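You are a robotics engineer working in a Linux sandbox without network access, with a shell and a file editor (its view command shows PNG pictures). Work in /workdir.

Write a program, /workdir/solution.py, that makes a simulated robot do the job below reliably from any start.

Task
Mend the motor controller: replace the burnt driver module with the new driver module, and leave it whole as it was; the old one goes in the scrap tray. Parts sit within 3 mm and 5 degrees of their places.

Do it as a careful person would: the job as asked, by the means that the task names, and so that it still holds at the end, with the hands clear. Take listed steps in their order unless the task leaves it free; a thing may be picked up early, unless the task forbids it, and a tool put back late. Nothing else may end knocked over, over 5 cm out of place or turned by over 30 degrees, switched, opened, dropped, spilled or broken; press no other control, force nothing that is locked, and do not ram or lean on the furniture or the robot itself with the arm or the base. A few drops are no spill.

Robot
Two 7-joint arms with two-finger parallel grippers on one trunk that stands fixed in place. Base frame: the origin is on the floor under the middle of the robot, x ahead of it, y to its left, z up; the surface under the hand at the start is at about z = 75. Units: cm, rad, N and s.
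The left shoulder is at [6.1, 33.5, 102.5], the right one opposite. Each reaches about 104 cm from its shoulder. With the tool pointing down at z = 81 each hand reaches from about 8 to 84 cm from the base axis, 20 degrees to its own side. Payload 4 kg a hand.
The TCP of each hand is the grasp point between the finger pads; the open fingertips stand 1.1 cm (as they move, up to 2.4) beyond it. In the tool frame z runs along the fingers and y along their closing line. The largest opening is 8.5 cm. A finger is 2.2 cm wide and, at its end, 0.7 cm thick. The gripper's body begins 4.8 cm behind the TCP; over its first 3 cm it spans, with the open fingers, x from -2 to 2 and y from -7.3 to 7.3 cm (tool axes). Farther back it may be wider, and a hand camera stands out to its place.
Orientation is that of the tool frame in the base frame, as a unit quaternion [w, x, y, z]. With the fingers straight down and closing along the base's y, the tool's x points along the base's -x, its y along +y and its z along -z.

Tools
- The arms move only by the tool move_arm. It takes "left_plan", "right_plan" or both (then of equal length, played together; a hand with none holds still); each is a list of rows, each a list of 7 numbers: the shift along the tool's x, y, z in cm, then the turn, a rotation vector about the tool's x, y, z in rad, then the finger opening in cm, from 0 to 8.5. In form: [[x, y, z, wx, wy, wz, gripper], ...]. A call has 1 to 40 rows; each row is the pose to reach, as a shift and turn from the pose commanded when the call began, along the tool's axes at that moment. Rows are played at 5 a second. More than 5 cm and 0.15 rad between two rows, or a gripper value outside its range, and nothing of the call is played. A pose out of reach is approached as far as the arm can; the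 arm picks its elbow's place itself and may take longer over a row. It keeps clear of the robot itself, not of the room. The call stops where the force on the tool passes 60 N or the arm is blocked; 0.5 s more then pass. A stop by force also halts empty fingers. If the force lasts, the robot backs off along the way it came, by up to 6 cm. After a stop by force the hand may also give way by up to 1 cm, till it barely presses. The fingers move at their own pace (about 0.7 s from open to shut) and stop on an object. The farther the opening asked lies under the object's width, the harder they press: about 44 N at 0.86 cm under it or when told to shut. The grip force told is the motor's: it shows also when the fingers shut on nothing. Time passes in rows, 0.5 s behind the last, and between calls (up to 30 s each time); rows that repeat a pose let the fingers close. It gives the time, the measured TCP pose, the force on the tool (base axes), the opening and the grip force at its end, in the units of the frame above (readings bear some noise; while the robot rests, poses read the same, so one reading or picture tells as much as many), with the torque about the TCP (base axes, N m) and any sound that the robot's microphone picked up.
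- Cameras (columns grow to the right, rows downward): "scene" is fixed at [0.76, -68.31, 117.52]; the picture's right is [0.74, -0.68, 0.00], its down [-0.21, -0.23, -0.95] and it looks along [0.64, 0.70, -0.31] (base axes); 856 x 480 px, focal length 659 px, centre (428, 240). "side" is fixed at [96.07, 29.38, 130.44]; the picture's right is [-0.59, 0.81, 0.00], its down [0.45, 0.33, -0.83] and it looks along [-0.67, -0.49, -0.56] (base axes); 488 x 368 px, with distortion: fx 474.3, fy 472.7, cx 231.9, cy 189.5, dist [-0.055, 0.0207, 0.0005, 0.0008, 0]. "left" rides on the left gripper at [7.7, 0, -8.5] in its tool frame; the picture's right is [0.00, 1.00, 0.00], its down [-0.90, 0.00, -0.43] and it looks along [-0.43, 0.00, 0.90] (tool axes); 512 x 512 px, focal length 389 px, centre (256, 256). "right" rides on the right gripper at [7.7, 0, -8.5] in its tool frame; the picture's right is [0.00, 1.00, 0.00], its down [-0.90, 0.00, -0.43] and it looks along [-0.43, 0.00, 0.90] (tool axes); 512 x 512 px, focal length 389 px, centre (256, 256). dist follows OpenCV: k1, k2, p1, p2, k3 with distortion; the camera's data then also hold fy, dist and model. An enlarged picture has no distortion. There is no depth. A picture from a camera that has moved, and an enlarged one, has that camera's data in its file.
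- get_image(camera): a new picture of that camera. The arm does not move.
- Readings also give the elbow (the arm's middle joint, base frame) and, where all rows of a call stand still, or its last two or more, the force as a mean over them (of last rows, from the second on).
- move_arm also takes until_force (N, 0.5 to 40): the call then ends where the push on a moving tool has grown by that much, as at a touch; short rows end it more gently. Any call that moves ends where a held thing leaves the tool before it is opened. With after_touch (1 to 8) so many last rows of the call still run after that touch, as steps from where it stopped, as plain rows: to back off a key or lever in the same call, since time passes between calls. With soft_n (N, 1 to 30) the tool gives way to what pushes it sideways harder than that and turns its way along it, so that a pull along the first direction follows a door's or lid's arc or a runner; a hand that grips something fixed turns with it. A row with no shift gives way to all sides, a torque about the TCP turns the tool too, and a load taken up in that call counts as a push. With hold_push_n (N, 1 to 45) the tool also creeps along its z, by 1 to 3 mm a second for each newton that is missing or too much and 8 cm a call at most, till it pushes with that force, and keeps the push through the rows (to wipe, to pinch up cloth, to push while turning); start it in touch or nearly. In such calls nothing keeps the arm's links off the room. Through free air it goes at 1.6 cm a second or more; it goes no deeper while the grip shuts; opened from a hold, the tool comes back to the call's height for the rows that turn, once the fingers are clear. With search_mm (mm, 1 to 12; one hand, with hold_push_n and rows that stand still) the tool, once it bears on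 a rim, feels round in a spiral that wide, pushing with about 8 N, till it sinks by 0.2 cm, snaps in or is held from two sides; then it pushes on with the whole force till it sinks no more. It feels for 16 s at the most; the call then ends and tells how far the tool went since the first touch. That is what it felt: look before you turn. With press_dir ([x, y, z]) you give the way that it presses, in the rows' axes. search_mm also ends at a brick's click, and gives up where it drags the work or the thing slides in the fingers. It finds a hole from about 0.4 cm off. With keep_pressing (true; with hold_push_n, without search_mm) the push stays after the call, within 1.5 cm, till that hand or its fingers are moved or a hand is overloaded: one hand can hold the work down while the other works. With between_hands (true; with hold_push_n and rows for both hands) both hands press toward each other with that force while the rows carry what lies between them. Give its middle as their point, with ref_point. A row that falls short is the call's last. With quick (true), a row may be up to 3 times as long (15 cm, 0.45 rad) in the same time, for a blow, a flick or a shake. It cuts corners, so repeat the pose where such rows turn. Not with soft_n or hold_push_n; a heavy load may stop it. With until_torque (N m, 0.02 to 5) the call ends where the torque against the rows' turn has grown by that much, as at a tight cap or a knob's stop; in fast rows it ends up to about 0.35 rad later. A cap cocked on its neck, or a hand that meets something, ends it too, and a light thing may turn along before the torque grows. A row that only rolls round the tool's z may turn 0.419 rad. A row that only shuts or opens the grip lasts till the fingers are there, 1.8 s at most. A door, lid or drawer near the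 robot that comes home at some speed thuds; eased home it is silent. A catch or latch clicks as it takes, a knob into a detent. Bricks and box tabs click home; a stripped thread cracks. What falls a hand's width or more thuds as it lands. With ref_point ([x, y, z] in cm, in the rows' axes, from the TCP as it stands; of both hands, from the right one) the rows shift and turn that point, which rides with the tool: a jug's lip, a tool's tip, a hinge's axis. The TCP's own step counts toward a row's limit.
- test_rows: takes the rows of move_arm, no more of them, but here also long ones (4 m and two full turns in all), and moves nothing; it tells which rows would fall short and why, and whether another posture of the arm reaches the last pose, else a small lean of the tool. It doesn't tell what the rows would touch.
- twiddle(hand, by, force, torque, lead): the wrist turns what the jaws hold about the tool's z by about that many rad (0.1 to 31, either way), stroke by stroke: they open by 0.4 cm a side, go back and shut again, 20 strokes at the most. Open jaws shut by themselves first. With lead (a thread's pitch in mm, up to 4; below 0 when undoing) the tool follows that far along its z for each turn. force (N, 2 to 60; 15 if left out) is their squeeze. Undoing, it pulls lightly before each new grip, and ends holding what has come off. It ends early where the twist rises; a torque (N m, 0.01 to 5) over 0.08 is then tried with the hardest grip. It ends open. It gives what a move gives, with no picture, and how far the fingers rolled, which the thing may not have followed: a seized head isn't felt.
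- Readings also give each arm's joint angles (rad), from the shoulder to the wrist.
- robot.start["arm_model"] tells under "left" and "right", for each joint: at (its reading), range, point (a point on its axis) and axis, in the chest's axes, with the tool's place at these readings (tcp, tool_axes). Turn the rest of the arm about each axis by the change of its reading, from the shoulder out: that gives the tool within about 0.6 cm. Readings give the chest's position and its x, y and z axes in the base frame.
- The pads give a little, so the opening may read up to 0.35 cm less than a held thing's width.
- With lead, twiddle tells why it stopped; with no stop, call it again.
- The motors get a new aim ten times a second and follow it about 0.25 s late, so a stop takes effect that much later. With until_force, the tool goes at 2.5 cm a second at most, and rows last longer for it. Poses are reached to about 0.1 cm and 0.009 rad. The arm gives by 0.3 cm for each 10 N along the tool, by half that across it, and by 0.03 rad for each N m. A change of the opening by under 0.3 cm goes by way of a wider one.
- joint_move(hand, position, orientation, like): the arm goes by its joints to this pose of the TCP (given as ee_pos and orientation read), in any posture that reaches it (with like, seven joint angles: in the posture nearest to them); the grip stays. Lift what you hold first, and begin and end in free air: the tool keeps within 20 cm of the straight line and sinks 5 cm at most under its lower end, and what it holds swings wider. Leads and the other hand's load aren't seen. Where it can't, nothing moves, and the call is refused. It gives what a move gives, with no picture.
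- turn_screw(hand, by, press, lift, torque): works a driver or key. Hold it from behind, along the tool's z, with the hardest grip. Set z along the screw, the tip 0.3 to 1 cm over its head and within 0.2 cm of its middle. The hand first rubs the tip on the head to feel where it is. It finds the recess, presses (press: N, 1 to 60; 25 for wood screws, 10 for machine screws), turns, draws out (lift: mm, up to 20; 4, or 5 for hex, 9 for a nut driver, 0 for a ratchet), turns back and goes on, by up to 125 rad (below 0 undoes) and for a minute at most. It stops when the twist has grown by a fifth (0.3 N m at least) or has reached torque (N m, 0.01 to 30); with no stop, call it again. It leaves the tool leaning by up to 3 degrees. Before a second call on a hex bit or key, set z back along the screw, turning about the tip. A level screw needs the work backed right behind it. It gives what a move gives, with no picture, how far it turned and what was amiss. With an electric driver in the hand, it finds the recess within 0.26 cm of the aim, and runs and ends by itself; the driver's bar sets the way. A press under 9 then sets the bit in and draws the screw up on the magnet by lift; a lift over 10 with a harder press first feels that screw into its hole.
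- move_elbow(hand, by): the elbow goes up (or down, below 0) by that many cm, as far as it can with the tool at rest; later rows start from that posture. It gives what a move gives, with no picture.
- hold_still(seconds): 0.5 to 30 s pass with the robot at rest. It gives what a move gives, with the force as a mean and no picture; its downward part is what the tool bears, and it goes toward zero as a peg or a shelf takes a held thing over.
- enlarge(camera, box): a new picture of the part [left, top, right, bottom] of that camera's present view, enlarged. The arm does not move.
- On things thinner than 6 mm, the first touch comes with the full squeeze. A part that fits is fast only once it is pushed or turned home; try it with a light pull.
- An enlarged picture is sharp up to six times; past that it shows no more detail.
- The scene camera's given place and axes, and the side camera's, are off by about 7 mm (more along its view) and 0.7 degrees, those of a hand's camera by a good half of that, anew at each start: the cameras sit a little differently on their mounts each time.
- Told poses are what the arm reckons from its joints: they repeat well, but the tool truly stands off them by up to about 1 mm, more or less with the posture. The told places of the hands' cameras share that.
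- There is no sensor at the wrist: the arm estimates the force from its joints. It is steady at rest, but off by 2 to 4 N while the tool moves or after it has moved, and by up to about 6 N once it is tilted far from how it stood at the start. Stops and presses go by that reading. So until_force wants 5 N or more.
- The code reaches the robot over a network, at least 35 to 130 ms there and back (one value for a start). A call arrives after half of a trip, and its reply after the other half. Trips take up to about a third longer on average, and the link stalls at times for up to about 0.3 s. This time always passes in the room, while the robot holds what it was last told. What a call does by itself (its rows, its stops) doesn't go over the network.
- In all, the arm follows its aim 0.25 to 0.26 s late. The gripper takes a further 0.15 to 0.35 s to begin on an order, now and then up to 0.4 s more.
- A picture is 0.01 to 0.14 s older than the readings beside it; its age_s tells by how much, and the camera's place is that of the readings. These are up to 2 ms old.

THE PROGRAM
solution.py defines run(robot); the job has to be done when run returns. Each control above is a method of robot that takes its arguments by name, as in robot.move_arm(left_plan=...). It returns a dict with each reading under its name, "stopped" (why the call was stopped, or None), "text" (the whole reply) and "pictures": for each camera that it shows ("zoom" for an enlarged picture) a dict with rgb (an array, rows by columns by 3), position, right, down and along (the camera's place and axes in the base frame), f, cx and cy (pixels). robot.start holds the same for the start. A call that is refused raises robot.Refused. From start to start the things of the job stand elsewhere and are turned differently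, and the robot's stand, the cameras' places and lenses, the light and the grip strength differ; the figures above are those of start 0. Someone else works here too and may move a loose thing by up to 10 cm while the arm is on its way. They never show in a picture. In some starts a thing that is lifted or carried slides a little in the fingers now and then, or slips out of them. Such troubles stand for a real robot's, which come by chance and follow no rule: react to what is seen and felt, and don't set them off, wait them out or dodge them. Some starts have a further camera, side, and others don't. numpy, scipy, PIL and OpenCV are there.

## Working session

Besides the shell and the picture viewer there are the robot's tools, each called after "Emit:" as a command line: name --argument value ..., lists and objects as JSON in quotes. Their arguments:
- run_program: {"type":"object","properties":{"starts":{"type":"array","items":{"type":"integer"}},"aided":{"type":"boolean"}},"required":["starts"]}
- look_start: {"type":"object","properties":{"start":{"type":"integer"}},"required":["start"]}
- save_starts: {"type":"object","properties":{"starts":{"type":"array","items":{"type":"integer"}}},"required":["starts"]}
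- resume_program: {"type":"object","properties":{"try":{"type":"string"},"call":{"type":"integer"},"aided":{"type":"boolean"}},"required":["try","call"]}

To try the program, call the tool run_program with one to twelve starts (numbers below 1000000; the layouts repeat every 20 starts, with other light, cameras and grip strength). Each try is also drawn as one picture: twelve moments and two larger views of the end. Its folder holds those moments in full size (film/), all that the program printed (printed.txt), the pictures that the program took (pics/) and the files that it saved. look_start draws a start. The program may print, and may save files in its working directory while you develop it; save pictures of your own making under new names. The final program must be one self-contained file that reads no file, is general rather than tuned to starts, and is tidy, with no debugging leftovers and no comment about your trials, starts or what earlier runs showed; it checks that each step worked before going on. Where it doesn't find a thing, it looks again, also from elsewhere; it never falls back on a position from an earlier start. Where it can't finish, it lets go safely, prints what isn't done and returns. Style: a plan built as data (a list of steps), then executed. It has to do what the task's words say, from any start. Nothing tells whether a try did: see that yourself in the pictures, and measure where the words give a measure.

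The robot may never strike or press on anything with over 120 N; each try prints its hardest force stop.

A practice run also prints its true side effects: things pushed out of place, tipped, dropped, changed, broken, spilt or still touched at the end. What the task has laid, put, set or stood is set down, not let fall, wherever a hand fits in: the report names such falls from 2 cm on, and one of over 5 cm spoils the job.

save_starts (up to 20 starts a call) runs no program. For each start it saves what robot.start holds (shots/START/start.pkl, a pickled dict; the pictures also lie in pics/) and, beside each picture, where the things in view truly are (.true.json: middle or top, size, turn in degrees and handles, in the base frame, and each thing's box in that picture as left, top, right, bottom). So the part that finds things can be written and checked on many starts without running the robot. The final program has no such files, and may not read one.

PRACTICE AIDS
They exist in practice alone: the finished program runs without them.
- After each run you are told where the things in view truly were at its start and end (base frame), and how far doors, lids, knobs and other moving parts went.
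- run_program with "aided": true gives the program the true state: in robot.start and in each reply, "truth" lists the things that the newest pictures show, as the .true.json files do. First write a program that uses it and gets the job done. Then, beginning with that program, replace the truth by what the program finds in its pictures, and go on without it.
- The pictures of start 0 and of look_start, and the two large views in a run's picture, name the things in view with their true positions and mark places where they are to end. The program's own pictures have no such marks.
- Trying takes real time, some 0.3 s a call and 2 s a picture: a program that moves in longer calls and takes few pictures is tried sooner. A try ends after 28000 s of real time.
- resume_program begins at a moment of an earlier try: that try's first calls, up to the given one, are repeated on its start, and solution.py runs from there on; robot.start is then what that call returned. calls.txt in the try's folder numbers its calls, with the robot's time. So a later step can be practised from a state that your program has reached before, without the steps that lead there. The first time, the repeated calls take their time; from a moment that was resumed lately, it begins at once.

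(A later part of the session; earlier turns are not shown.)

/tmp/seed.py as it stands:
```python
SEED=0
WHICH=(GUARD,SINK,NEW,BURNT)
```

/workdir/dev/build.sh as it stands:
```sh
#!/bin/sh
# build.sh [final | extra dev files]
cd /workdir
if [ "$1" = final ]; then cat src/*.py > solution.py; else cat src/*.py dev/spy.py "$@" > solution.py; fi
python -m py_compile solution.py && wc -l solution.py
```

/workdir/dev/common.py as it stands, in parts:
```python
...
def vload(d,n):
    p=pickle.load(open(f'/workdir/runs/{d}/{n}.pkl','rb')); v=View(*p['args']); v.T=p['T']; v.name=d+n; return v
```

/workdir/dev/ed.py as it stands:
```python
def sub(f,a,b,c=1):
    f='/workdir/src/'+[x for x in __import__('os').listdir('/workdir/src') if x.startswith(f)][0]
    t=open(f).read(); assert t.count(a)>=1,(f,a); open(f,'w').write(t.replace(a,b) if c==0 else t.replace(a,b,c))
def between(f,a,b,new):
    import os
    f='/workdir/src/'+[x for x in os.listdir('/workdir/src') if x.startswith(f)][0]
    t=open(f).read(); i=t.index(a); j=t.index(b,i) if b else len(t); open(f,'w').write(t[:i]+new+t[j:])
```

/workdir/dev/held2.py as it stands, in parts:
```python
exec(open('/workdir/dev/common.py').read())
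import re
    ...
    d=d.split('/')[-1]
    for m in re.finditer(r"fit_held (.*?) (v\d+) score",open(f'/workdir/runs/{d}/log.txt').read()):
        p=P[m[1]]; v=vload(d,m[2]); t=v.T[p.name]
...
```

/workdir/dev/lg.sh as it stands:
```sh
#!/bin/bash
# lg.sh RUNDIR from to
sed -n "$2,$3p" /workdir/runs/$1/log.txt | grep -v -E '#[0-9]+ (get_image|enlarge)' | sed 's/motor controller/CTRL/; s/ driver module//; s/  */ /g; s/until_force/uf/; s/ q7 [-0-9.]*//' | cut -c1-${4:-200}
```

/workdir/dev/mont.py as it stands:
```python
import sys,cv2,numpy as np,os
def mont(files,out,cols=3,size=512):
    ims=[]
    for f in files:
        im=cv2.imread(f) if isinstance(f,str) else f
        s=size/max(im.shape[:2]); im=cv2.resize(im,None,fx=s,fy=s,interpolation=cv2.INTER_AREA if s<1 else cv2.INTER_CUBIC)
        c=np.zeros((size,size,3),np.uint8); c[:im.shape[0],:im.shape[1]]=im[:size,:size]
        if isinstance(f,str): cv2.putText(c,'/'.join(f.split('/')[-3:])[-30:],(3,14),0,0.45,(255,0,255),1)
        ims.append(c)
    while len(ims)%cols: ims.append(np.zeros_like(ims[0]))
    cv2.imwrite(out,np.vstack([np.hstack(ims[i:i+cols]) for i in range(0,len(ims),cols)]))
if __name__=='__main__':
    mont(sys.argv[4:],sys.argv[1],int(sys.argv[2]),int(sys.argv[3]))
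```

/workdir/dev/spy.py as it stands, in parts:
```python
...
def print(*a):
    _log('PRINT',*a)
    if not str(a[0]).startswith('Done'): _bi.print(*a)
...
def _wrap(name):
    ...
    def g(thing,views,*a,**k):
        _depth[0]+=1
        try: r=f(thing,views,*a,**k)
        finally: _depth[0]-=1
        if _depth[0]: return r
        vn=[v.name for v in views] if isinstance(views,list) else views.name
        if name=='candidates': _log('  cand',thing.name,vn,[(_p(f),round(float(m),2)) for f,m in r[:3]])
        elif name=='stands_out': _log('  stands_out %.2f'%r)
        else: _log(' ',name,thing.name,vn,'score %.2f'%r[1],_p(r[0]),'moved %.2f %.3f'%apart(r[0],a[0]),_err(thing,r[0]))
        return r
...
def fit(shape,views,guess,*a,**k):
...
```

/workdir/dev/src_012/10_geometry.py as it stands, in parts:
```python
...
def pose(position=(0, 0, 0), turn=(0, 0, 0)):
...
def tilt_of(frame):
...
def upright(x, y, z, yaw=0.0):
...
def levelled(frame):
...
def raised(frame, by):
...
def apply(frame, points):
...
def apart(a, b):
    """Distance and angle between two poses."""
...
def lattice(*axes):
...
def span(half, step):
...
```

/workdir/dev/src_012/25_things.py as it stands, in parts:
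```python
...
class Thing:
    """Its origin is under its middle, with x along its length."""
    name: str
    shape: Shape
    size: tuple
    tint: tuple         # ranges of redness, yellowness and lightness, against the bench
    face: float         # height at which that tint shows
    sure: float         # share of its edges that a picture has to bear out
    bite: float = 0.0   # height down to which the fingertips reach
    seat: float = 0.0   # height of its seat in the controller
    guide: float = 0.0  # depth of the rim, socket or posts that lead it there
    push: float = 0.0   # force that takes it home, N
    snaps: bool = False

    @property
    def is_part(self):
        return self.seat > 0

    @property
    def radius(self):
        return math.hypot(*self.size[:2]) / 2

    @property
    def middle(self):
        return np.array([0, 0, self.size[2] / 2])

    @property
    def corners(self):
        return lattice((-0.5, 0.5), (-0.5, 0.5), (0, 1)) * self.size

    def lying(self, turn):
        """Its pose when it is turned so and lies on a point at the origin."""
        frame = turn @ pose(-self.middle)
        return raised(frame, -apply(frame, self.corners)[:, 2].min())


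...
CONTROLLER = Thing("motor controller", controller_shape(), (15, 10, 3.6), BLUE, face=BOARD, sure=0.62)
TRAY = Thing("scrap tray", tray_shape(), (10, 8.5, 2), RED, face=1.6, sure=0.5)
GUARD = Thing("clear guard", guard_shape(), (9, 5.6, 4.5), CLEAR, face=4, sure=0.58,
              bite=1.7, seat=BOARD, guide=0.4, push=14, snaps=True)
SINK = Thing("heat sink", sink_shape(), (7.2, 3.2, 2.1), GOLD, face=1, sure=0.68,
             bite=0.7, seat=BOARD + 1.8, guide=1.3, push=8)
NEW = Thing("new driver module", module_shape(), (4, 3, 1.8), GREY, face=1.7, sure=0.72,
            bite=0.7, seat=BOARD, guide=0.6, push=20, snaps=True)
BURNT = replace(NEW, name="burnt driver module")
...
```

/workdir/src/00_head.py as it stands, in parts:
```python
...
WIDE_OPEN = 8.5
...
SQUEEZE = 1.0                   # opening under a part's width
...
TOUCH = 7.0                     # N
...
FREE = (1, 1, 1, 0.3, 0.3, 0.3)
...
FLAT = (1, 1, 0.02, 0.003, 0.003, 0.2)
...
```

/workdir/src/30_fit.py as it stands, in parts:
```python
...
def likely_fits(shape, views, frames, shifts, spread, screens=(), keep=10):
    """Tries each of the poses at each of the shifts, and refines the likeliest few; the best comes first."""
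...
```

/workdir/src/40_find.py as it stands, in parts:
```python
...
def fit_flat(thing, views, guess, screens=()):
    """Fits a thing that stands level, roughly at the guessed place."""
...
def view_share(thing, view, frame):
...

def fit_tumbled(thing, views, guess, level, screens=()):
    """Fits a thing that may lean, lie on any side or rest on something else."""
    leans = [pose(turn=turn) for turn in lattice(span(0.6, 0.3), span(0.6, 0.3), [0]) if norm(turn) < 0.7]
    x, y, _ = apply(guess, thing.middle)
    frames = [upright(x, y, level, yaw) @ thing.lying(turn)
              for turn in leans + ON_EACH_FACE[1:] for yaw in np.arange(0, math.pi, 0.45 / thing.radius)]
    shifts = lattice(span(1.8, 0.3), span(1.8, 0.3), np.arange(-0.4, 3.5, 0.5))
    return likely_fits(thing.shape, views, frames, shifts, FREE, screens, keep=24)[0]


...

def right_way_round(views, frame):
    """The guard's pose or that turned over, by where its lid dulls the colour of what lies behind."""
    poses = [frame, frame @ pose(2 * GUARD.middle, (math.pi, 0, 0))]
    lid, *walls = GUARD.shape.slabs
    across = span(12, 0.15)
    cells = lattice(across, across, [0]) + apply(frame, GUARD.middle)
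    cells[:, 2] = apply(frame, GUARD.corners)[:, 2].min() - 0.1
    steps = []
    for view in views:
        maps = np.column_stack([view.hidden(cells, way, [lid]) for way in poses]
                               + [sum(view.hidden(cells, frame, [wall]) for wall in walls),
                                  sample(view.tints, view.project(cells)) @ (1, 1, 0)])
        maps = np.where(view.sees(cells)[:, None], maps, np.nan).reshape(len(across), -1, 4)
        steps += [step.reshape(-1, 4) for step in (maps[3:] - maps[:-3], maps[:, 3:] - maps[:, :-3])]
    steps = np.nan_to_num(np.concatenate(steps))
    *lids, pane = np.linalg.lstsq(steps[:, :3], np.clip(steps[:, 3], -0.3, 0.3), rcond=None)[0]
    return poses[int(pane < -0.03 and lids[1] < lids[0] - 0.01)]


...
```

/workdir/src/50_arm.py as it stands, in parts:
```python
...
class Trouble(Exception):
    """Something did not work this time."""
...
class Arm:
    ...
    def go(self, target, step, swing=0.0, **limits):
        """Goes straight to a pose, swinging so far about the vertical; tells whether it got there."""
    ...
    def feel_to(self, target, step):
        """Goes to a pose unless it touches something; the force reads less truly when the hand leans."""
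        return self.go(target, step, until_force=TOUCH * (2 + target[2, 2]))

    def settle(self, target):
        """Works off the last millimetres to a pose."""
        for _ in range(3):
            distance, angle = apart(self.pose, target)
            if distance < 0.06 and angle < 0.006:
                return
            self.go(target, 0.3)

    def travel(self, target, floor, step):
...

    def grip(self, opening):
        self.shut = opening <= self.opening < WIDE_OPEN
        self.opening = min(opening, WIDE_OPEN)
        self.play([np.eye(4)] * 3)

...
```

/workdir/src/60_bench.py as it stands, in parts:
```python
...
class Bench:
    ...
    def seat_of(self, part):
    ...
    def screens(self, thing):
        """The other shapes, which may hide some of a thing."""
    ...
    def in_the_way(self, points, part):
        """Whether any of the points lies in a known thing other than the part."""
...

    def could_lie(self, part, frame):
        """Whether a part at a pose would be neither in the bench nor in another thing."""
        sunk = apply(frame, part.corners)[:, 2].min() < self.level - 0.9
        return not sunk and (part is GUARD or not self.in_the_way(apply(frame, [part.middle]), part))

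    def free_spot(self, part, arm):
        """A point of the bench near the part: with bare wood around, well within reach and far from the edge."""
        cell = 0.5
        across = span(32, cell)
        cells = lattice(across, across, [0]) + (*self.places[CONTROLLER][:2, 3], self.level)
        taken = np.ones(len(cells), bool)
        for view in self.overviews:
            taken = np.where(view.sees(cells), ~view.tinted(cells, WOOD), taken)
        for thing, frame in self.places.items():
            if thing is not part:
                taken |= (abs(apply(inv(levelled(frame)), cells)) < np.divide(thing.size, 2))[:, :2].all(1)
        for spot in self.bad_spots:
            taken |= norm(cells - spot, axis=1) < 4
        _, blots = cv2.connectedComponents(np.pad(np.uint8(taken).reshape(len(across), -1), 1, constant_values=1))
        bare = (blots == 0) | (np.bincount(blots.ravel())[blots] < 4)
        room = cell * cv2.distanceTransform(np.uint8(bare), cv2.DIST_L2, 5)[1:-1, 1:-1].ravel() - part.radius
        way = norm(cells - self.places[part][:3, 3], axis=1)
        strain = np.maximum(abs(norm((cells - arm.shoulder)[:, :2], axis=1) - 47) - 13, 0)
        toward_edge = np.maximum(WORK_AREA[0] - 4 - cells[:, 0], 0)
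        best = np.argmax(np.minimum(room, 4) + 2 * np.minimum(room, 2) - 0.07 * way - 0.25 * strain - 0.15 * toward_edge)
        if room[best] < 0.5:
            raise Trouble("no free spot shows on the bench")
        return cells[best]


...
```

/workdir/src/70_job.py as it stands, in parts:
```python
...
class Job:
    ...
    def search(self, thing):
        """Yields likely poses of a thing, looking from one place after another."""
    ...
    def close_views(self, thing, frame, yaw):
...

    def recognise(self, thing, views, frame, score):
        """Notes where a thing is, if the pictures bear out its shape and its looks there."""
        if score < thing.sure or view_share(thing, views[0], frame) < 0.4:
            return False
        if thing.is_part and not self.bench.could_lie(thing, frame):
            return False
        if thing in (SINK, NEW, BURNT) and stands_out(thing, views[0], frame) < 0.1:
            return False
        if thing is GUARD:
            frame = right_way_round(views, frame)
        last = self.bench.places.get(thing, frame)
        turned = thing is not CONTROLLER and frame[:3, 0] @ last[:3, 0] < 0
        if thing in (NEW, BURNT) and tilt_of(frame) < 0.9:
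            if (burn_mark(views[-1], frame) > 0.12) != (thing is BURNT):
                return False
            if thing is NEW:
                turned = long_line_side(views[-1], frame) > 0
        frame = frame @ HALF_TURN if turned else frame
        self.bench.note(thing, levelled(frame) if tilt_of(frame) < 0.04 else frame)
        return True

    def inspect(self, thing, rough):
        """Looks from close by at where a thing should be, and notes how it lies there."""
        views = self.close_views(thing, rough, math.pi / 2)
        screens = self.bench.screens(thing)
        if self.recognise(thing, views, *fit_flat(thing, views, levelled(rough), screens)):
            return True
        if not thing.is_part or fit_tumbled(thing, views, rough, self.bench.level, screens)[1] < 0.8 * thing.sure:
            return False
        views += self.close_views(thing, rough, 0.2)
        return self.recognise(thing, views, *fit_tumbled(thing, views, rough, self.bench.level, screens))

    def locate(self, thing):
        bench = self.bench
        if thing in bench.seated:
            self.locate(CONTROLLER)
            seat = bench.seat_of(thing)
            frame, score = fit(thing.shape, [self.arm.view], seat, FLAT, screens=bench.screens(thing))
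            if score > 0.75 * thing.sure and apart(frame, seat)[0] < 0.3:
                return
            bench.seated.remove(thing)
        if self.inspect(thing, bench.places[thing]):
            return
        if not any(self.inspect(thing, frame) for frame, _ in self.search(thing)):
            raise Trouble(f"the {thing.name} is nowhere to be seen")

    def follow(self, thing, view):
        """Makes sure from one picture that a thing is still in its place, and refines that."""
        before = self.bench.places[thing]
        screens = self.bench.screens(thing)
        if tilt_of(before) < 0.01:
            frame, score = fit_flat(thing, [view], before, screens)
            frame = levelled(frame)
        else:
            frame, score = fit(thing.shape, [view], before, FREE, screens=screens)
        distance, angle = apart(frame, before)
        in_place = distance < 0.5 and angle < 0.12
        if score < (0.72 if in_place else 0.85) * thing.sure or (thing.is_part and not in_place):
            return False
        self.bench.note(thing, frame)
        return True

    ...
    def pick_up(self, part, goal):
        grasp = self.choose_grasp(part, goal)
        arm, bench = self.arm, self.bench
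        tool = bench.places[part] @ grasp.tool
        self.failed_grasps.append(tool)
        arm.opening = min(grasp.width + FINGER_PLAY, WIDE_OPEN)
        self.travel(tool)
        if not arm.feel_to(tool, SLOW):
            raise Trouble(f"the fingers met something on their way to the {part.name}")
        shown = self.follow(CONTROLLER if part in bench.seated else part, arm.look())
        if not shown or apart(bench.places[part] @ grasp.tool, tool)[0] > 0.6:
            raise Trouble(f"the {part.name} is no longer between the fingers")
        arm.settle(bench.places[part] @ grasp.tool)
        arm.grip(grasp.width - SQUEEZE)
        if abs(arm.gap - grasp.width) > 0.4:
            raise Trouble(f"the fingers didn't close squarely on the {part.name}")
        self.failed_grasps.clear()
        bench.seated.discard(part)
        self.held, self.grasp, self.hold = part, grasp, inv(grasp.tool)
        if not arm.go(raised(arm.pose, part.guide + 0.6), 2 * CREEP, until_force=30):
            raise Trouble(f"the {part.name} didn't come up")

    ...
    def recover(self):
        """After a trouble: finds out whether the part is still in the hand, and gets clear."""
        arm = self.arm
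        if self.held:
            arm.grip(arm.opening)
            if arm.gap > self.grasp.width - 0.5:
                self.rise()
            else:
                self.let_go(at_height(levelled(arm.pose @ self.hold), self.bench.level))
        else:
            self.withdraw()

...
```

```bash
cd /workdir && dev/lg.sh 017_start17 292 332 150 | grep -v test_rows; echo; dev/lg.sh 017_start5 203 220 170; echo;  dev/lg.sh 017_start5 628 672 130 | grep -v '^ #'
```

```text
 fit_flat heat sink ['v176', 'v177'] score 0.26 [47.36 -24.06 74.91 y5.1 t0.0] moved 0.35 0.186 err [-0.64 -0.36 -0.44] y11.1 (t168)
 fit_tumbled heat sink ['v176', 'v177'] score 0.96 [47.88 -23.93 77.34 y174.5 t167.2] moved 2.44 3.125 err [-0.11 0. -0.08] y0.5 (t168)
 #178 r 12 [ 0.17 0.13 -0. -0. 0. -1.37 8.5 ] -> [47.78, -24.01, 86.99] F [-0.3, 0.1, -0.3] gap 8.52 t 396.1 
 fit_tumbled heat sink ['v176', 'v177', 'v179', 'v180'] score 0.90 [47.90 -23.92 77.39 y174.4 t167.2] moved 2.49 3.110 err [-0.11 0.01 -0.03] y0.4 (t1
 stands_out 1.00
CHOOSE_GRASP heat sink aside on the bench
 grasp right 7.2 False regrasps 1.0 leans -17 60
 #182 r 15 [-0.06 0.91 0.06 0.25 -0.23 1.45 8.5 ] -> [48.0, -23.11, 86.87] F [-0.1, 0.1, -0.3] gap 8.52 t 411.4 
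 #183 r 25 [2.79 0.26 8.87 0. 0. 0. 8.5 ] {'uf': np.float64(7.320876938920986)} -> [47.98, -23.14, 77.59] F [0.1, 0.6, -1.6] gap 8.52 t 417.0 
 fit in follow heat sink score 0.95 moved 0.02 0.010
 #185 r 2 [-0.02 0.02 0.01 -0.01 0. 0. 8.5 ] -> [48.03, -23.22, 77.64] F [-0.8, -0.5, -0.9] gap 8.52 t 418.0 
 #186 r 2 [ 0.09 -0.05 0.06 -0. -0. -0. 8.5 ] -> [47.91, -23.07, 77.53] F [-1.0, 0.1, -0.4] gap 8.52 t 418.9 
 #187 r 2 [-0.07 0.08 -0.01 0. -0. -0. 8.5 ] -> [48.03, -23.18, 77.55] F [-1.2, -0.5, -1.1] gap 8.52 t 419.9 
 #188 r 3 [0. 0. 0. 0. 0. 0. 6.2] -> [48.04, -23.18, 77.57] F [-0.5, 0.8, 0.7] gap 7.2 t 421.6 
 #189 r 9 [-0.56 -0.06 -1.81 -0. 0. 0. 6.2 ] {'uf': 30} -> [48.05, -23.15, 79.41] F [-1.5, 1.4, -1.8] gap 7.2 t 424.0 
 * heat sink [48.0, -23.7, 78.2] 175.0 167
PUT_ON_BENCH
 #191 r 5 [-2.07 -0.18 -6.7 -0. -0. -0. 6.2 ] -> [48.07, -23.08, 86.44] F [0.2, 1.2, -0.7] gap 7.2 t 425.7 
 * heat sink [48.0, -23.6, 85.3] 174.0 168
 #192 r 9 [-0.7 14.4 -0.21 -0.03 0.31 -0.02 6.2 ] -> [62.34, -25.08, 86.51] F [-1.4, 0.5, -0.5] gap 7.2 t 428.1 
 * heat sink [62.4, -25.2, 85.3] 176.0 150
 #193 r 10 [-0.03 0.01 0.08 0.01 1.04 0.01 6.2 ] -> [62.31, -25.07, 86.42] F [-3.6, 0.8, 4.1] gap 7.2 t 430.6 
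 * heat sink [62.4, -24.0, 85.7] 175.0 90
 fit_held heat sink v194 score 0.87 [62.29 -25.05 85.56 y175.7 t90.3] moved 0.02 0.014 err [-0.03 -0. -0.15] y0.7 (t90)
 #195 r 20 [-6.55 0.11 3.76 -0.01 0. -0.02 6.2 ] {'uf': np.float64(10.501617287559645)} -> [62.39, -25.14, 78.88] F [-3.7, 0.4, 5.1] gap 7.2 t 435.3 
 * heat sink [62.5, -24.1, 78.1] 176.0 90
 fit_held heat sink v196 score 0.86 [62.37 -25.12 77.99 y176.2 t90.1] moved 0.01 0.007 err [-0.06 0.03 -0.11] y0.2 (t90)
 #197 r 26 [-2.58 -0.05 1.49 0. 0. -0. 6.2 ] {'uf': np.float64(10.497531197110304)} -> [62.44, -25.17, 77.36] F [-2.5, -0.7, 3.5] gap 7.2 t 439.7 stop
 * heat sink [62.6, -24.1, 76.6] 176.0 90
 #198 r 6 [ 8.28 0.07 -4.76 0. 0. 0. 6.2 ] -> [62.29, -25.15, 86.9] F [-2.3, 1.4, 3.9] gap 7.2 t 441.4 
 * heat sink [62.4, -24.1, 86.2] 175.0 90
 #199 r 3 [0. 0. 0. 0. 0. 0. 8.5] -> [62.29, -25.15, 86.9] F [-3.0, 1.2, 3.7] gap 8.49 t 443.0 
 >> heard: thud
 * heat sink [64.4, -37.3, 76.8] -66.0 90

 #120 test_rows every row is in reach
 grasp left 4.2 False regrasps 0.0 leans -30 60
 #121 l 12 [-8.27 -2.28 0.16 -0.01 0. -1.5 5.8 ] -> [54.24, 6.68, 87.14] F [-0.7, -0.5, 0.1] gap 5.84 t 249.8 
 #122 l 12 [ 1.58 -7.7 0.08 -0. 0. -1.38 5.8 ] -> [56.29, 14.29, 87.04] F [0.5, -0.4, -0.7] gap 5.84 t 252.9 
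 #123 l 6 [ 0.04 -0.07 0.04 -0.01 -0.52 -0. 5.8 ] -> [56.27, 14.37, 87.02] F [-0.6, 0.3, -1.6] gap 5.84 t 254.8 
 #124 l 23 [ 4.36 -0.05 7.58 0. -0. 0. 5.8 ] {'uf': np.float64(7.956422920529398)} -> [56.27, 14.32, 78.46] F [-2.0, -0.3, 3.8] gap 5.84 t 260.0 
 fit in follow heat sink score 0.88 moved 0.05 0.004
 #126 l 2 [ 0.16 0. 0.14 -0. -0.01 -0. 5.8 ] -> [56.28, 14.33, 78.45] F [-2.5, -0.2, 7.6] gap 5.88 t 261.2 
 #127 l 2 [ 0.08 -0.03 0.19 -0. 0.01 0. 5.8 ] -> [56.3, 14.32, 78.43] F [-2.4, 0.0, 10.7] gap 5.88 t 262.2 
 #128 l 2 [ 0.08 -0.05 0.17 -0. 0. -0. 5.8 ] -> [56.3, 14.31, 78.45] F [-1.4, 0.3, 12.5] gap 5.88 t 263.2 
 #129 l 3 [0. 0. 0. 0. 0. 0. 3.2] -> [56.35, 14.29, 78.42] F [-1.1, 1.2, 12.2] gap 4.2 t 265.0 
 * scrap tray [46.5, 13.9, 76.0] -111.0 0
 #130 l 9 [-0.96 0.02 -1.64 0. 0. -0. 3.2 ] {'uf': 30} -> [56.15, 14.36, 79.62] F [-0.9, 0.3, -1.4] gap 4.2 t 267.4 
 * heat sink [55.7, 12.8, 77.8] -14.0 90
PRINT Trying again: the heat sink didn't come up.
RECOVER
 #131 l 3 [0. 0. 0. 0. 0. 0. 3.2] -> [56.15, 14.37, 79.62] F [-0.7, -0.1, -1.4] gap 4.2 t 268.6 

 fit_flat clear guard ['v354', 'v355'] score 0.73 [51.32 -0.20 75.01 y-90.1 t0.0] moved 2.59 0.190 err [-0.78 1.3 -2.04] y-0.1 (t5
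CHOOSE_GRASP clear guard onto its seat
 grasp right 5.6 True regrasps 0.0 leans 0 0
 * clear guard [51.9, -1.5, 79.3] -90.0 4
 fit_flat clear guard ['v359'] score 0.52 [51.06 -2.03 75.01 y-89.7 t0.0] moved 1.85 0.007 err [-0.84 -0.53 -2.04] y0.3 (t4)
PRINT Trying again: the clear guard is no longer between the fingers.
RECOVER
ADVANCE clear guard onto its seat
 fit_flat clear guard ['v362', 'v363'] score 0.59 [52.59 -0.44 75.03 y-90.2 t0.1] moved 1.28 0.003 err [ 0.68 1.06 -2.02] y-0.2 (t
CHOOSE_GRASP clear guard onto its seat
 grasp right 5.6 False regrasps 1.0 leans 60 -30
 fit in follow clear guard score 0.59 moved 0.37 0.129
PRINT Trying again: the clear guard is no longer between the fingers.
RECOVER
ADVANCE clear guard onto its seat
 fit_flat clear guard ['v373', 'v374'] score 0.54 [51.48 -0.71 79.45 y-89.8 t0.1] moved 1.13 0.007 err [-0.52 0.8 2.4 ] y-0.8 (t5)
 fit_tumbled clear guard ['v373', 'v374'] score 0.52 [50.54 -1.68 79.00 y89.6 t91.3] moved 2.44 3.130 err [ 0.79 -0.19 -0.35] y-1.
 fit_tumbled clear guard ['v373', 'v374', 'v376', 'v377'] score 0.59 [51.88 -1.52 80.76 y90.2 t175.5] moved 1.78 3.135 err [ 0.05 
CHOOSE_GRASP clear guard onto its seat
 grasp right 5.6 False regrasps 1.0 leans 60 -30
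```

```bash
cd /workdir && for a in "12 87" "12 262" "17 607"; do set -- $a; dev/lg.sh 017_start$1 $(($2-2)) $2 140 | grep -v '^ #'; done; python - <<'E'
exec(open('dev/ed.py').read())
sub('50','''    def grip(self, opening):
        self.shut = opening <= self.opening < WIDE_OPEN
        self.opening = min(opening, WIDE_OPEN)
''','''    def grip(self, opening, shut=False):
        self.opening, self.shut = min(opening, WIDE_OPEN), shut
''')
sub('70','arm.grip(grasp.width - SQUEEZE)','arm.grip(grasp.width - SQUEEZE, shut=True)')
sub('70','arm.grip(arm.opening)','arm.grip(arm.opening, shut=True)')
sub('50','''            if distance < 0.06 and angle < 0.006:
                return
            self.go(target, 0.3)
''','''            if (distance < 0.06 and angle < 0.006) or not self.feel_to(target, 0.3):
                return
''')
sub('50','until_force=TOUCH * (2 + target[2, 2])','until_force=TOUCH * float(2 + target[2, 2])')
sub('25','''    def lying(self''','''    @property
    def core(self):
        """Points so deep in it that no other thing can be there."""
        if len(self.shape.solids):
            return np.concatenate([lattice(*np.transpose([low + 0.45, high - 0.45])) for low, high in self.shape.solids])
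        x, y, z = np.subtract(self.size, (1, 1, 0.5))
        return np.r_[lattice(span(x / 2, 0.4), span(y / 2, 0.4), [z]), lattice((-x / 2, x / 2), (-y / 2, y / 2), [0.5])]

    def lying(self''')
between('60','        sunk = apply','    def free_spot','''        core = apply(frame, part.core)
        return core[:, 2].min() > self.level - 0.1 and not self.in_the_way(core, part)

''')
sub('40','''def fit_tumbled(thing, views, guess, level, screens=()):''','''def fit_tumbled(thing, views, guess, bench):''')
sub('40','''    frames = [upright(x, y, level, yaw) @ thing.lying''','''    frames = [upright(x, y, bench.level, yaw) @ thing.lying''')
sub('40','''    return likely_fits(thing.shape, views, frames, shifts, FREE, screens, keep=24)[0]''','''    fits = likely_fits(thing.shape, views, frames, shifts, FREE, bench.screens(thing), keep=24)
    return next(((frame, score) for frame, score in fits if bench.ways_to_lie(thing, frame)), (guess, 0.0))''')
between('60','    def could_lie','    def free_spot','''    def ways_to_lie(self, part, frame):
        """The poses that look like this one and leave the part neither in the bench nor in another thing."""
        ways = [frame, frame @ pose(2 * part.middle, (math.pi, 0, 0))] if part is GUARD else [frame]
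        cores = [apply(raised(way, 0.2), part.core) for way in ways]
        return [way for way, core in zip(ways, cores)
                if core[:, 2].min() > self.level and not self.in_the_way(core, part)]

''')
sub('40','''def right_way_round(views, frame):
    """The guard's pose or that turned over, by where its lid dulls the colour of what lies behind."""
    poses = [frame, frame @ pose(2 * GUARD.middle, (math.pi, 0, 0))]
''','''def right_way_round(views, ways):
    """Which of two opposite poses the guard has, by where its lid dulls the colour of the bench."""
    frame, _ = poses = sorted(ways, key=tilt_of)
''')
sub('70','''        if thing.is_part and not self.bench.could_lie(thing, frame):
            return False
''','''        if thing.is_part:
            ways = self.bench.ways_to_lie(thing, frame)
            if not ways:
                return False
            frame = right_way_round(views, ways) if len(ways) > 1 else ways[0]
''')
sub('70','''        if thing is GUARD:
            frame = right_way_round(views, frame)
''','')
sub('70','''        screens = self.bench.screens(thing)
        if self.recognise(thing, views, *fit_flat(thing, views, levelled(rough), screens)):''','''        if self.recognise(thing, views, *fit_flat(thing, views, levelled(rough), self.bench.screens(thing))):''')
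sub('70','rough, self.bench.level, screens)','rough, self.bench)',0)
E
cat > dev/tumb.py <<'E'
exec(open('/workdir/dev/common.py').read())
import re
P={p.name:p for p in (GUARD,SINK,NEW,BURNT)}
def bench_of(v,log):
    b=Bench(); b.seated=set(); T=v.T
    m=re.findall(r"fit_flat motor controller .*? \[(\S+) (\S+) (\S+) y(\S+) t",log)[-1]; b.places[CONTROLLER]=upright(*map(float,m[:3]),np.radians(float(m[3])))
    for n,p in P.items():
        if T[n]['tilt']<3: b.places[p]=upright(*T[n]['centre'],np.radians(T[n]['yaw']))@pose(-p.middle)
    t=T['scrap tray']; b.places[TRAY]=upright(*t['centre'][:2],75,np.radians(t['yaw']+90))
    return b
for d in sorted(glob.glob('/workdir/runs/%s_*'%sys.argv[1])):
    d=d.split('/')[-1]; log=open(f'/workdir/runs/{d}/log.txt').read()
    for m in re.finditer(r"fit_(flat|tumbled) (%s) \[('v.*?)\] score (\S+)"%sys.argv[2],log):
        vs=re.findall(r'v\d+',m[3]); p=P[m[2]]
        if len(vs)!=(2 if m[1]=='flat' else 4): continue
        V=[vload(d,n) for n in vs]; t=V[0].T[p.name]; b=bench_of(V[0],log[:m.start()])
        if norm(np.subtract(t['centre'],b.places[CONTROLLER][:3,3])[:2])>9 and len(sys.argv)<4: continue
        G=upright(*V[0].tool[:2,3],75); f,s=fit_tumbled(p,V,G,b); w=b.ways_to_lie(p,f) or [f]
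        f=right_way_round(V,w) if len(w)>1 else w[0]
        print(d,vs[0],len(vs),'true',t['centre'],t['tilt'],'off %.1f'%norm(G[:2,3]-t['centre'][:2]),'score %.2f'%s,'ways',len(w),'err',(apply(f,p.middle)-t['centre']).round(1),'tilt %.0f'%np.degrees(tilt_of(f)))
E
python dev/tumb.py 017 'clear guard'
```

```text
 * clear guard [54.1, -17.1, 77.8] -92.0 90
 fit in follow clear guard score 0.31 moved 0.17 0.031
 * heat sink [65.2, 0.0, 76.6] -67.0 90
 fit in follow heat sink score 0.44 moved 0.49 0.170
 * new [60.5, -3.9, 76.5] 15.0 90
 fit in follow new score 0.30 moved 0.15 0.041
017_start11 v375 2 true [46.1, -6.6, 79.3] 4 off 3.5 score 0.52 ways 1 err [0.4 3.8 2.4] tilt 24
017_start11 v375 4 true [46.1, -6.6, 79.3] 4 off 3.5 score 0.34 ways 1 err [-1.6  1.4  1.5] tilt 24
017_start11 v383 2 true [46.1, -6.6, 79.3] 4 off 2.0 score 0.61 ways 1 err [-0.   0.2  0.5] tilt 2
017_start11 v383 4 true [46.1, -6.6, 79.3] 4 off 2.0 score 0.54 ways 1 err [-0.   0.1  0. ] tilt 3
017_start11 v389 2 true [46.1, -6.6, 79.3] 4 off 3.4 score 0.36 ways 1 err [ 2.  -0.2  0.7] tilt 17
017_start11 v389 4 true [46.1, -6.6, 79.3] 4 off 3.4 score 0.00 ways 1 err [ 2.6 -2.1 -2. ] tilt 0
017_start11 v397 2 true [46.1, -6.6, 79.3] 4 off 2.7 score 0.67 ways 1 err [-0.   0.1  0.2] tilt 3
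017_start11 v397 4 true [46.1, -6.6, 79.3] 4 off 2.7 score 0.61 ways 1 err [-0.   0.1 -0.1] tilt 2
017_start17 v037 2 true [46.5, -6.5, 79.2] 0 off 5.4 score 0.39 ways 1 err [-0.2 -7.   0.4] tilt 18
017_start17 v037 4 true [46.5, -6.5, 79.2] 0 off 5.4 score 0.28 ways 1 err [-0.4 -6.6 -0.6] tilt 17
017_start17 v051 2 true [46.5, -6.5, 79.2] 0 off 0.4 score 0.40 ways 1 err [-0.3  0.2  0.9] tilt 1
017_start17 v051 4 true [46.5, -6.5, 79.2] 0 off 0.4 score 0.63 ways 1 err [-0.  -0.  -0.1] tilt 0
017_start17 v544 2 true [46.4, -6.4, 79.5] 5 off 4.8 score 0.43 ways 1 err [0.4 4.  2.1] tilt 17
017_start17 v544 4 true [46.4, -6.4, 79.5] 5 off 4.8 score 0.41 ways 1 err [ 0.1  2.6 -0.1] tilt 5
017_start17 v554 2 true [46.4, -6.4, 79.5] 5 off 0.8 score 0.55 ways 1 err [0.5 0.1 0. ] tilt 91
017_start17 v564 2 true [46.7, -6.3, 79.5] 0 off 1.1 score 0.51 ways 1 err [-1.   2.8  1.9] tilt 25
017_start17 v564 4 true [46.7, -6.3, 79.5] 0 off 1.1 score 0.66 ways 1 err [-0.  -0.  -0.1] tilt 0
017_start5 v354 2 true [52.1, -1.5, 79.3] 5 off 4.0 score 0.45 ways 1 err [-1.4  3.2  1.2] tilt 22
017_start5 v362 2 true [51.9, -1.5, 79.3] 4 off 1.4 score 0.58 ways 1 err [-0.4  0.6  1.7] tilt 2
017_start5 v373 2 true [52.0, -1.5, 79.3] 5 off 1.2 score 0.58 ways 1 err [ 0.6 -0.1 -0.2] tilt 85
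017_start5 v373 4 true [52.0, -1.5, 79.3] 5 off 1.2 score 0.46 ways 1 err [-0.1 -0.1  0.1] tilt 2
```

```bash
cd /workdir && python - <<'E'
exec(open('dev/ed.py').read())
between('70','    def recognise','        if thing.is_part:','''    def recognise(self, thing, views, frame):
        """Notes a thing's pose, if it can lie so and the pictures bear out its looks there."""
        if view_share(thing, views[0], frame) < 0.4:
            return False
''')
between('70','    def inspect','    def follow','''    def inspect(self, thing, rough):
        """Looks from close by at where a thing may be, from two sides if need be, and notes how it lies."""
        views = self.close_views(thing, rough, math.pi / 2)
        frame, score = fit_flat(thing, views, levelled(rough), self.bench.screens(thing))
        if score > thing.sure and self.recognise(thing, views, frame):
            return True
        if not thing.is_part:
            return False
        views += self.close_views(thing, rough, 0.2)
        frame, score = fit_tumbled(thing, views, rough, self.bench)
        return score > thing.sure - thing.leeway and self.recognise(thing, views, frame)

    def guesses(self, thing):
        """Yields where to look for a thing: where it was, on the controller if it was near, and all around."""
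        last = self.bench.places[thing]
        yield last
        if thing.is_part and 1 < apart(last, self.bench.seat_of(thing))[0] < 8:
            yield self.bench.seat_of(thing)
        for frame, _ in self.search(thing):
            yield frame

    def locate(self, thing):
        bench = self.bench
        if thing in bench.seated:
            self.locate(CONTROLLER)
            seat = bench.seat_of(thing)
            frame, score = fit(thing.shape, [self.arm.view], seat, FLAT, screens=bench.screens(thing))
            if score > 0.75 * thing.sure and apart(frame, seat)[0] < 0.3:
                return
            bench.seated.remove(thing)
        if not any(self.inspect(thing, guess) for guess in self.guesses(thing)):
            raise Trouble(f"the {thing.name} is nowhere to be seen")

''')
sub('25','''    bite: float''','''    leeway: float = 0.0     # how much less will do in pictures from two sides
    bite: float''')
sub('25','''sure=0.58,
              bite''','''sure=0.58, leeway=0.13,
              bite''')
sub('25','''sure=0.68,
             bite''','''sure=0.68, leeway=0.05,
             bite''')
between('25','    tint: tuple','    snaps','''    tint: tuple             # ranges of redness, yellowness and lightness, against the bench
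    face: float             # height at which that tint shows
    sure: float             # share of its edges that a picture has to bear out
    leeway: float = 0.0     # how much less will do in pictures from two sides
    bite: float = 0.0       # height down to which the fingertips reach
    seat: float = 0.0       # height of its seat in the controller
    guide: float = 0.0      # depth of the rim, socket or posts that lead it there
    push: float = 0.0       # force that takes it home, N
''')
sub('70','if not shown or apart','if (grasp.square and not shown) or apart')
E
printf 'SEED=1\nWHICH=(GUARD,SINK,NEW,BURNT)\n' > /tmp/seed.py; dev/build.sh /tmp/seed.py dev/drop.py
```

```text
1535 solution.py
```

Emit:
run_program --starts '[19,22,23,35]' --aided true

```text
start 19: the program ran to its end; ended at 1324 s after 592 calls; force stops 0; side effects: none; picture: runs/018_start19/film.png
truly, at the start (base frame, cm): heat sink middle [51.5, -1.5, 79.7], turned -90.0 degrees; new driver module middle [44.4, -16.9, 75.9], turned -87.0 degrees; clear guard middle [51.5, -1.5, 79.1], turned -90.0 degrees; burnt driver module middle [51.5, -1.5, 77.8], turned -90.0 degrees; scrap top [50.0, 17.2, 75.4], turned -76.0 degrees; module pad middle [52.0, -15.0, 75.3], turned -90.0 degrees; scrap tray middle [50.0, 17.2, 76.0], turned -76.0 degrees; motor controller middle [51.5, -1.5, 77.5], turned -90.0 degrees; controller board middle [72.0, -30.0, 75.8], turned -83.0 degrees; solder wire dispenser middle [63.5, -42.8, 75.8], turned 2.0 degrees; cross screwdriver middle [74.0, -11.5, 76.5], turned -175.0 degrees; magnifying glass middle [72.0, 20.0, 75.9], turned -160.0 degrees; sensor board middle [72.0, -43.0, 75.6], turned -96.0 degrees; antistatic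 brush middle [82.2, -19.0, 75.6], turned -172.0 degrees
truly, at the end (base frame, cm): heat sink middle [51.4, -1.5, 79.7], turned -90.0 degrees; new driver module middle [51.4, -1.5, 77.8], turned -90.0 degrees; clear guard middle [51.4, -1.5, 79.1], turned 90.0 degrees; burnt driver module middle [50.0, 17.4, 76.3], turned 131.0 degrees; scrap top [50.0, 17.3, 75.4], turned -77.0 degrees; solder wire dispenser middle [63.5, -42.8, 75.8], turned 2.0 degrees; scrap tray middle [50.0, 17.3, 76.0], turned -77.0 degrees; black needle probe middle [65.9, 53.6, 78.3], turned -90.0 degrees; debug plug middle [66.0, 47.0, 76.2], turned -90.0 degrees; module pad middle [52.0, -15.0, 75.3], turned -90.0 degrees; yellow needle probe middle [65.9, 57.2, 78.3], turned -90.0 degrees; red needle probe middle [65.9, 60.8, 78.3], turned -90.0 degrees; green needle probe middle [70.1, 53.6, 78.3], turned -90.0 degrees; yellow needle probe middle [70.1, 57.2, 78.3], turned -90.0 degrees
truly, parts that move: fume extractor switch turns from -12 (shut) to 12 (open) degrees: -12 at the start, -12 to -12 on the way, -12 at the end; extractor rotor turns from 0 (shut) to 360 (open) degrees: 0 at the start, 0 to 0 on the way, 0 at the end

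start 22: the program ran to its end; ended at 828 s after 437 calls; force stops 0; side effects: none; picture: runs/018_start22/film.png
truly, at the start (base frame, cm): heat sink middle [61.5, 3.5, 79.7], turned -90.0 degrees; new driver module middle [55.8, -20.7, 75.9], turned 154.0 degrees; clear guard middle [61.5, 3.5, 79.1], turned -90.0 degrees; burnt driver module middle [61.5, 3.5, 77.8], turned -90.0 degrees; scrap top [61.8, 21.0, 75.4], turned -105.0 degrees; scrap tray middle [61.8, 21.0, 76.0], turned -105.0 degrees; motor controller middle [61.5, 3.5, 77.5], turned -90.0 degrees; module pad middle [62.0, -10.0, 75.3], turned -90.0 degrees; magnifying glass middle [82.0, 25.0, 75.9], turned -160.0 degrees
truly, at the end (base frame, cm): heat sink middle [61.5, 3.4, 79.7], turned -90.0 degrees; new driver module middle [61.4, 3.5, 77.8], turned -90.0 degrees; clear guard middle [61.4, 3.5, 79.1], turned -90.0 degrees; burnt driver module middle [61.8, 21.1, 76.3], turned -31.0 degrees; scrap top [61.8, 21.0, 75.4], turned -105.0 degrees; scrap tray middle [61.8, 21.0, 76.0], turned -105.0 degrees

start 23: the program ran to its end; ended at 1369 s after 638 calls; force stops 0; side effects: none; picture: runs/018_start23/film.png
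truly, at the start (base frame, cm): heat sink middle [56.5, 8.5, 79.7], turned -90.0 degrees; new driver module middle [43.9, 2.3, 75.9], turned -1.0 degrees; clear guard middle [56.5, 8.5, 79.1], turned -90.0 degrees; burnt driver module middle [56.5, 8.5, 77.8], turned -90.0 degrees; scrap top [54.6, 22.9, 75.4], turned -80.0 degrees; module pad middle [57.0, -5.0, 75.3], turned -90.0 degrees; motor controller middle [56.5, 8.5, 77.5], turned -90.0 degrees; scrap tray middle [54.6, 22.9, 76.0], turned -80.0 degrees; magnifying glass middle [77.0, 30.0, 75.9], turned -160.0 degrees; debug plug middle [71.0, 57.0, 76.2], turned -90.0 degrees; black needle probe middle [70.9, 63.6, 78.3], turned -90.0 degrees; cross screwdriver middle [79.0, -1.5, 76.5], turned -175.0 degrees; controller board middle [77.0, -20.0, 75.8], turned -83.0 degrees; knurled nut middle [77.0, 57.0, 75.7], turned -90.0 degrees; solder wire dispenser middle [68.5, -32.8, 75.8], turned 2.0 degrees
truly, at the end (base frame, cm): heat sink middle [56.5, 8.5, 79.7], turned -90.0 degrees; new driver module middle [56.5, 8.5, 77.8], turned -90.0 degrees; clear guard middle [69.0, 15.0, 79.5], turned -154.0 degrees; burnt driver module middle [55.5, 21.7, 76.9], turned -170.0 degrees; scrap top [54.5, 23.0, 75.4], turned -80.0 degrees; scrap tray middle [54.5, 23.0, 76.0], turned -80.0 degrees; solder wire dispenser middle [68.5, -32.8, 75.8], turned 2.0 degrees
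Giving up: it failed time after time.

start 35: the program ran to its end; ended at 406 s after 423 calls; force stops 0; side effects: none; picture: runs/018_start35/film.png
truly, at the start (base frame, cm): heat sink middle [61.5, -6.5, 79.7], turned -90.0 degrees; new driver module middle [70.6, -9.5, 75.9], turned -164.0 degrees; clear guard middle [61.5, -6.5, 79.1], turned -90.0 degrees; burnt driver module middle [61.5, -6.5, 77.8], turned -90.0 degrees; scrap top [57.0, 8.2, 75.4], turned -75.0 degrees; module pad middle [62.0, -20.0, 75.3], turned -90.0 degrees; scrap tray middle [57.0, 8.2, 76.0], turned -75.0 degrees; motor controller middle [61.5, -6.5, 77.5], turned -90.0 degrees; solder wire dispenser middle [73.5, -47.8, 75.8], turned 2.0 degrees; controller board middle [82.0, -35.0, 75.8], turned -83.0 degrees
truly, at the end (base frame, cm): heat sink middle [62.6, -28.8, 76.0], turned -120.0 degrees; new driver module middle [75.3, -6.3, 75.9], turned 8.0 degrees; clear guard middle [51.9, -29.6, 77.2], turned -99.0 degrees; burnt driver module middle [55.0, 7.6, 76.3], turned -68.0 degrees; scrap top [57.0, 8.2, 75.4], turned -75.0 degrees; motor controller middle [61.4, -6.6, 77.5], turned -90.0 degrees; cross screwdriver middle [84.0, -16.5, 76.5], turned -175.0 degrees; magnifying glass middle [82.0, 15.0, 75.9], turned -160.0 degrees; module pad middle [62.0, -20.0, 75.3], turned -90.0 degrees; scrap tray middle [57.0, 8.2, 76.0], turned -75.0 degrees; antistatic brush middle [92.2, -24.0, 75.6], turned -172.0 degrees; controller board middle [82.0, -35.0, 75.8], turned -83.0 degrees; cleaning cloth middle [103.8, 9.0, 75.3], its own corners [[114.9, 21.7, 75.3], [91.4, 20.1, 75.3], [92.6, -3.6, 75.4], [116.5, -2.2, 75.3]], 100% lying open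; pliers middle [109.0, -12.3, 75.8], turned 172.0 degrees; glass dish middle [104.0, -30.0, 76.6], turned 180.0 degrees
truly, parts that move: extractor rotor turns from 0 (shut) to 360 (open) degrees: 0 at the start, 0 to 0 on the way, 0 at the end; fume extractor switch turns from -12 (shut) to 12 (open) degrees: -12 at the start, -12 to -12 on the way, -12 at the end
Giving up: it failed time after time.
```

```bash
cd /workdir && ls && wc -l src/*.py && cat dev/build.sh && cat dev/ev.sh && ls runs 2>/dev/null | tail
```

```text
__pycache__
dev
pics
runs
shots
solution.py
src
start0
summ.py
   53 src/00_head.py
   73 src/10_geometry.py
  139 src/20_shapes.py
   79 src/25_things.py
  199 src/30_fit.py
  139 src/40_find.py
  195 src/50_arm.py
  128 src/60_bench.py
  422 src/70_job.py
 1427 total
#!/bin/sh
# build.sh [final | extra dev files]
cd /workdir
if [ "$1" = final ]; then cat src/*.py > solution.py; else cat src/*.py dev/spy.py "$@" > solution.py; fi
python -m py_compile solution.py && wc -l solution.py
#!/bin/bash
# ev.sh RUNDIR [n]: events
grep -n -E "PRINT|grasp (left|right)" /workdir/runs/$1/log.txt | grep -v "again: dropped" | sed 's/PRINT //; s/Trying again/!/; s/ driver module//; s/  */ /g' | awk '{k=$0; sub(/^[0-9]*:/,"",k); if(k==p){n++}else{if(n)print "   (+" n " more)"; print; n=0}; p=k}' | cut -c1-140 | head -${2:-40}
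015_start15
016_start15
017_start11
017_start12
017_start17
017_start5
018_start19
018_start22
018_start23
018_start35
```

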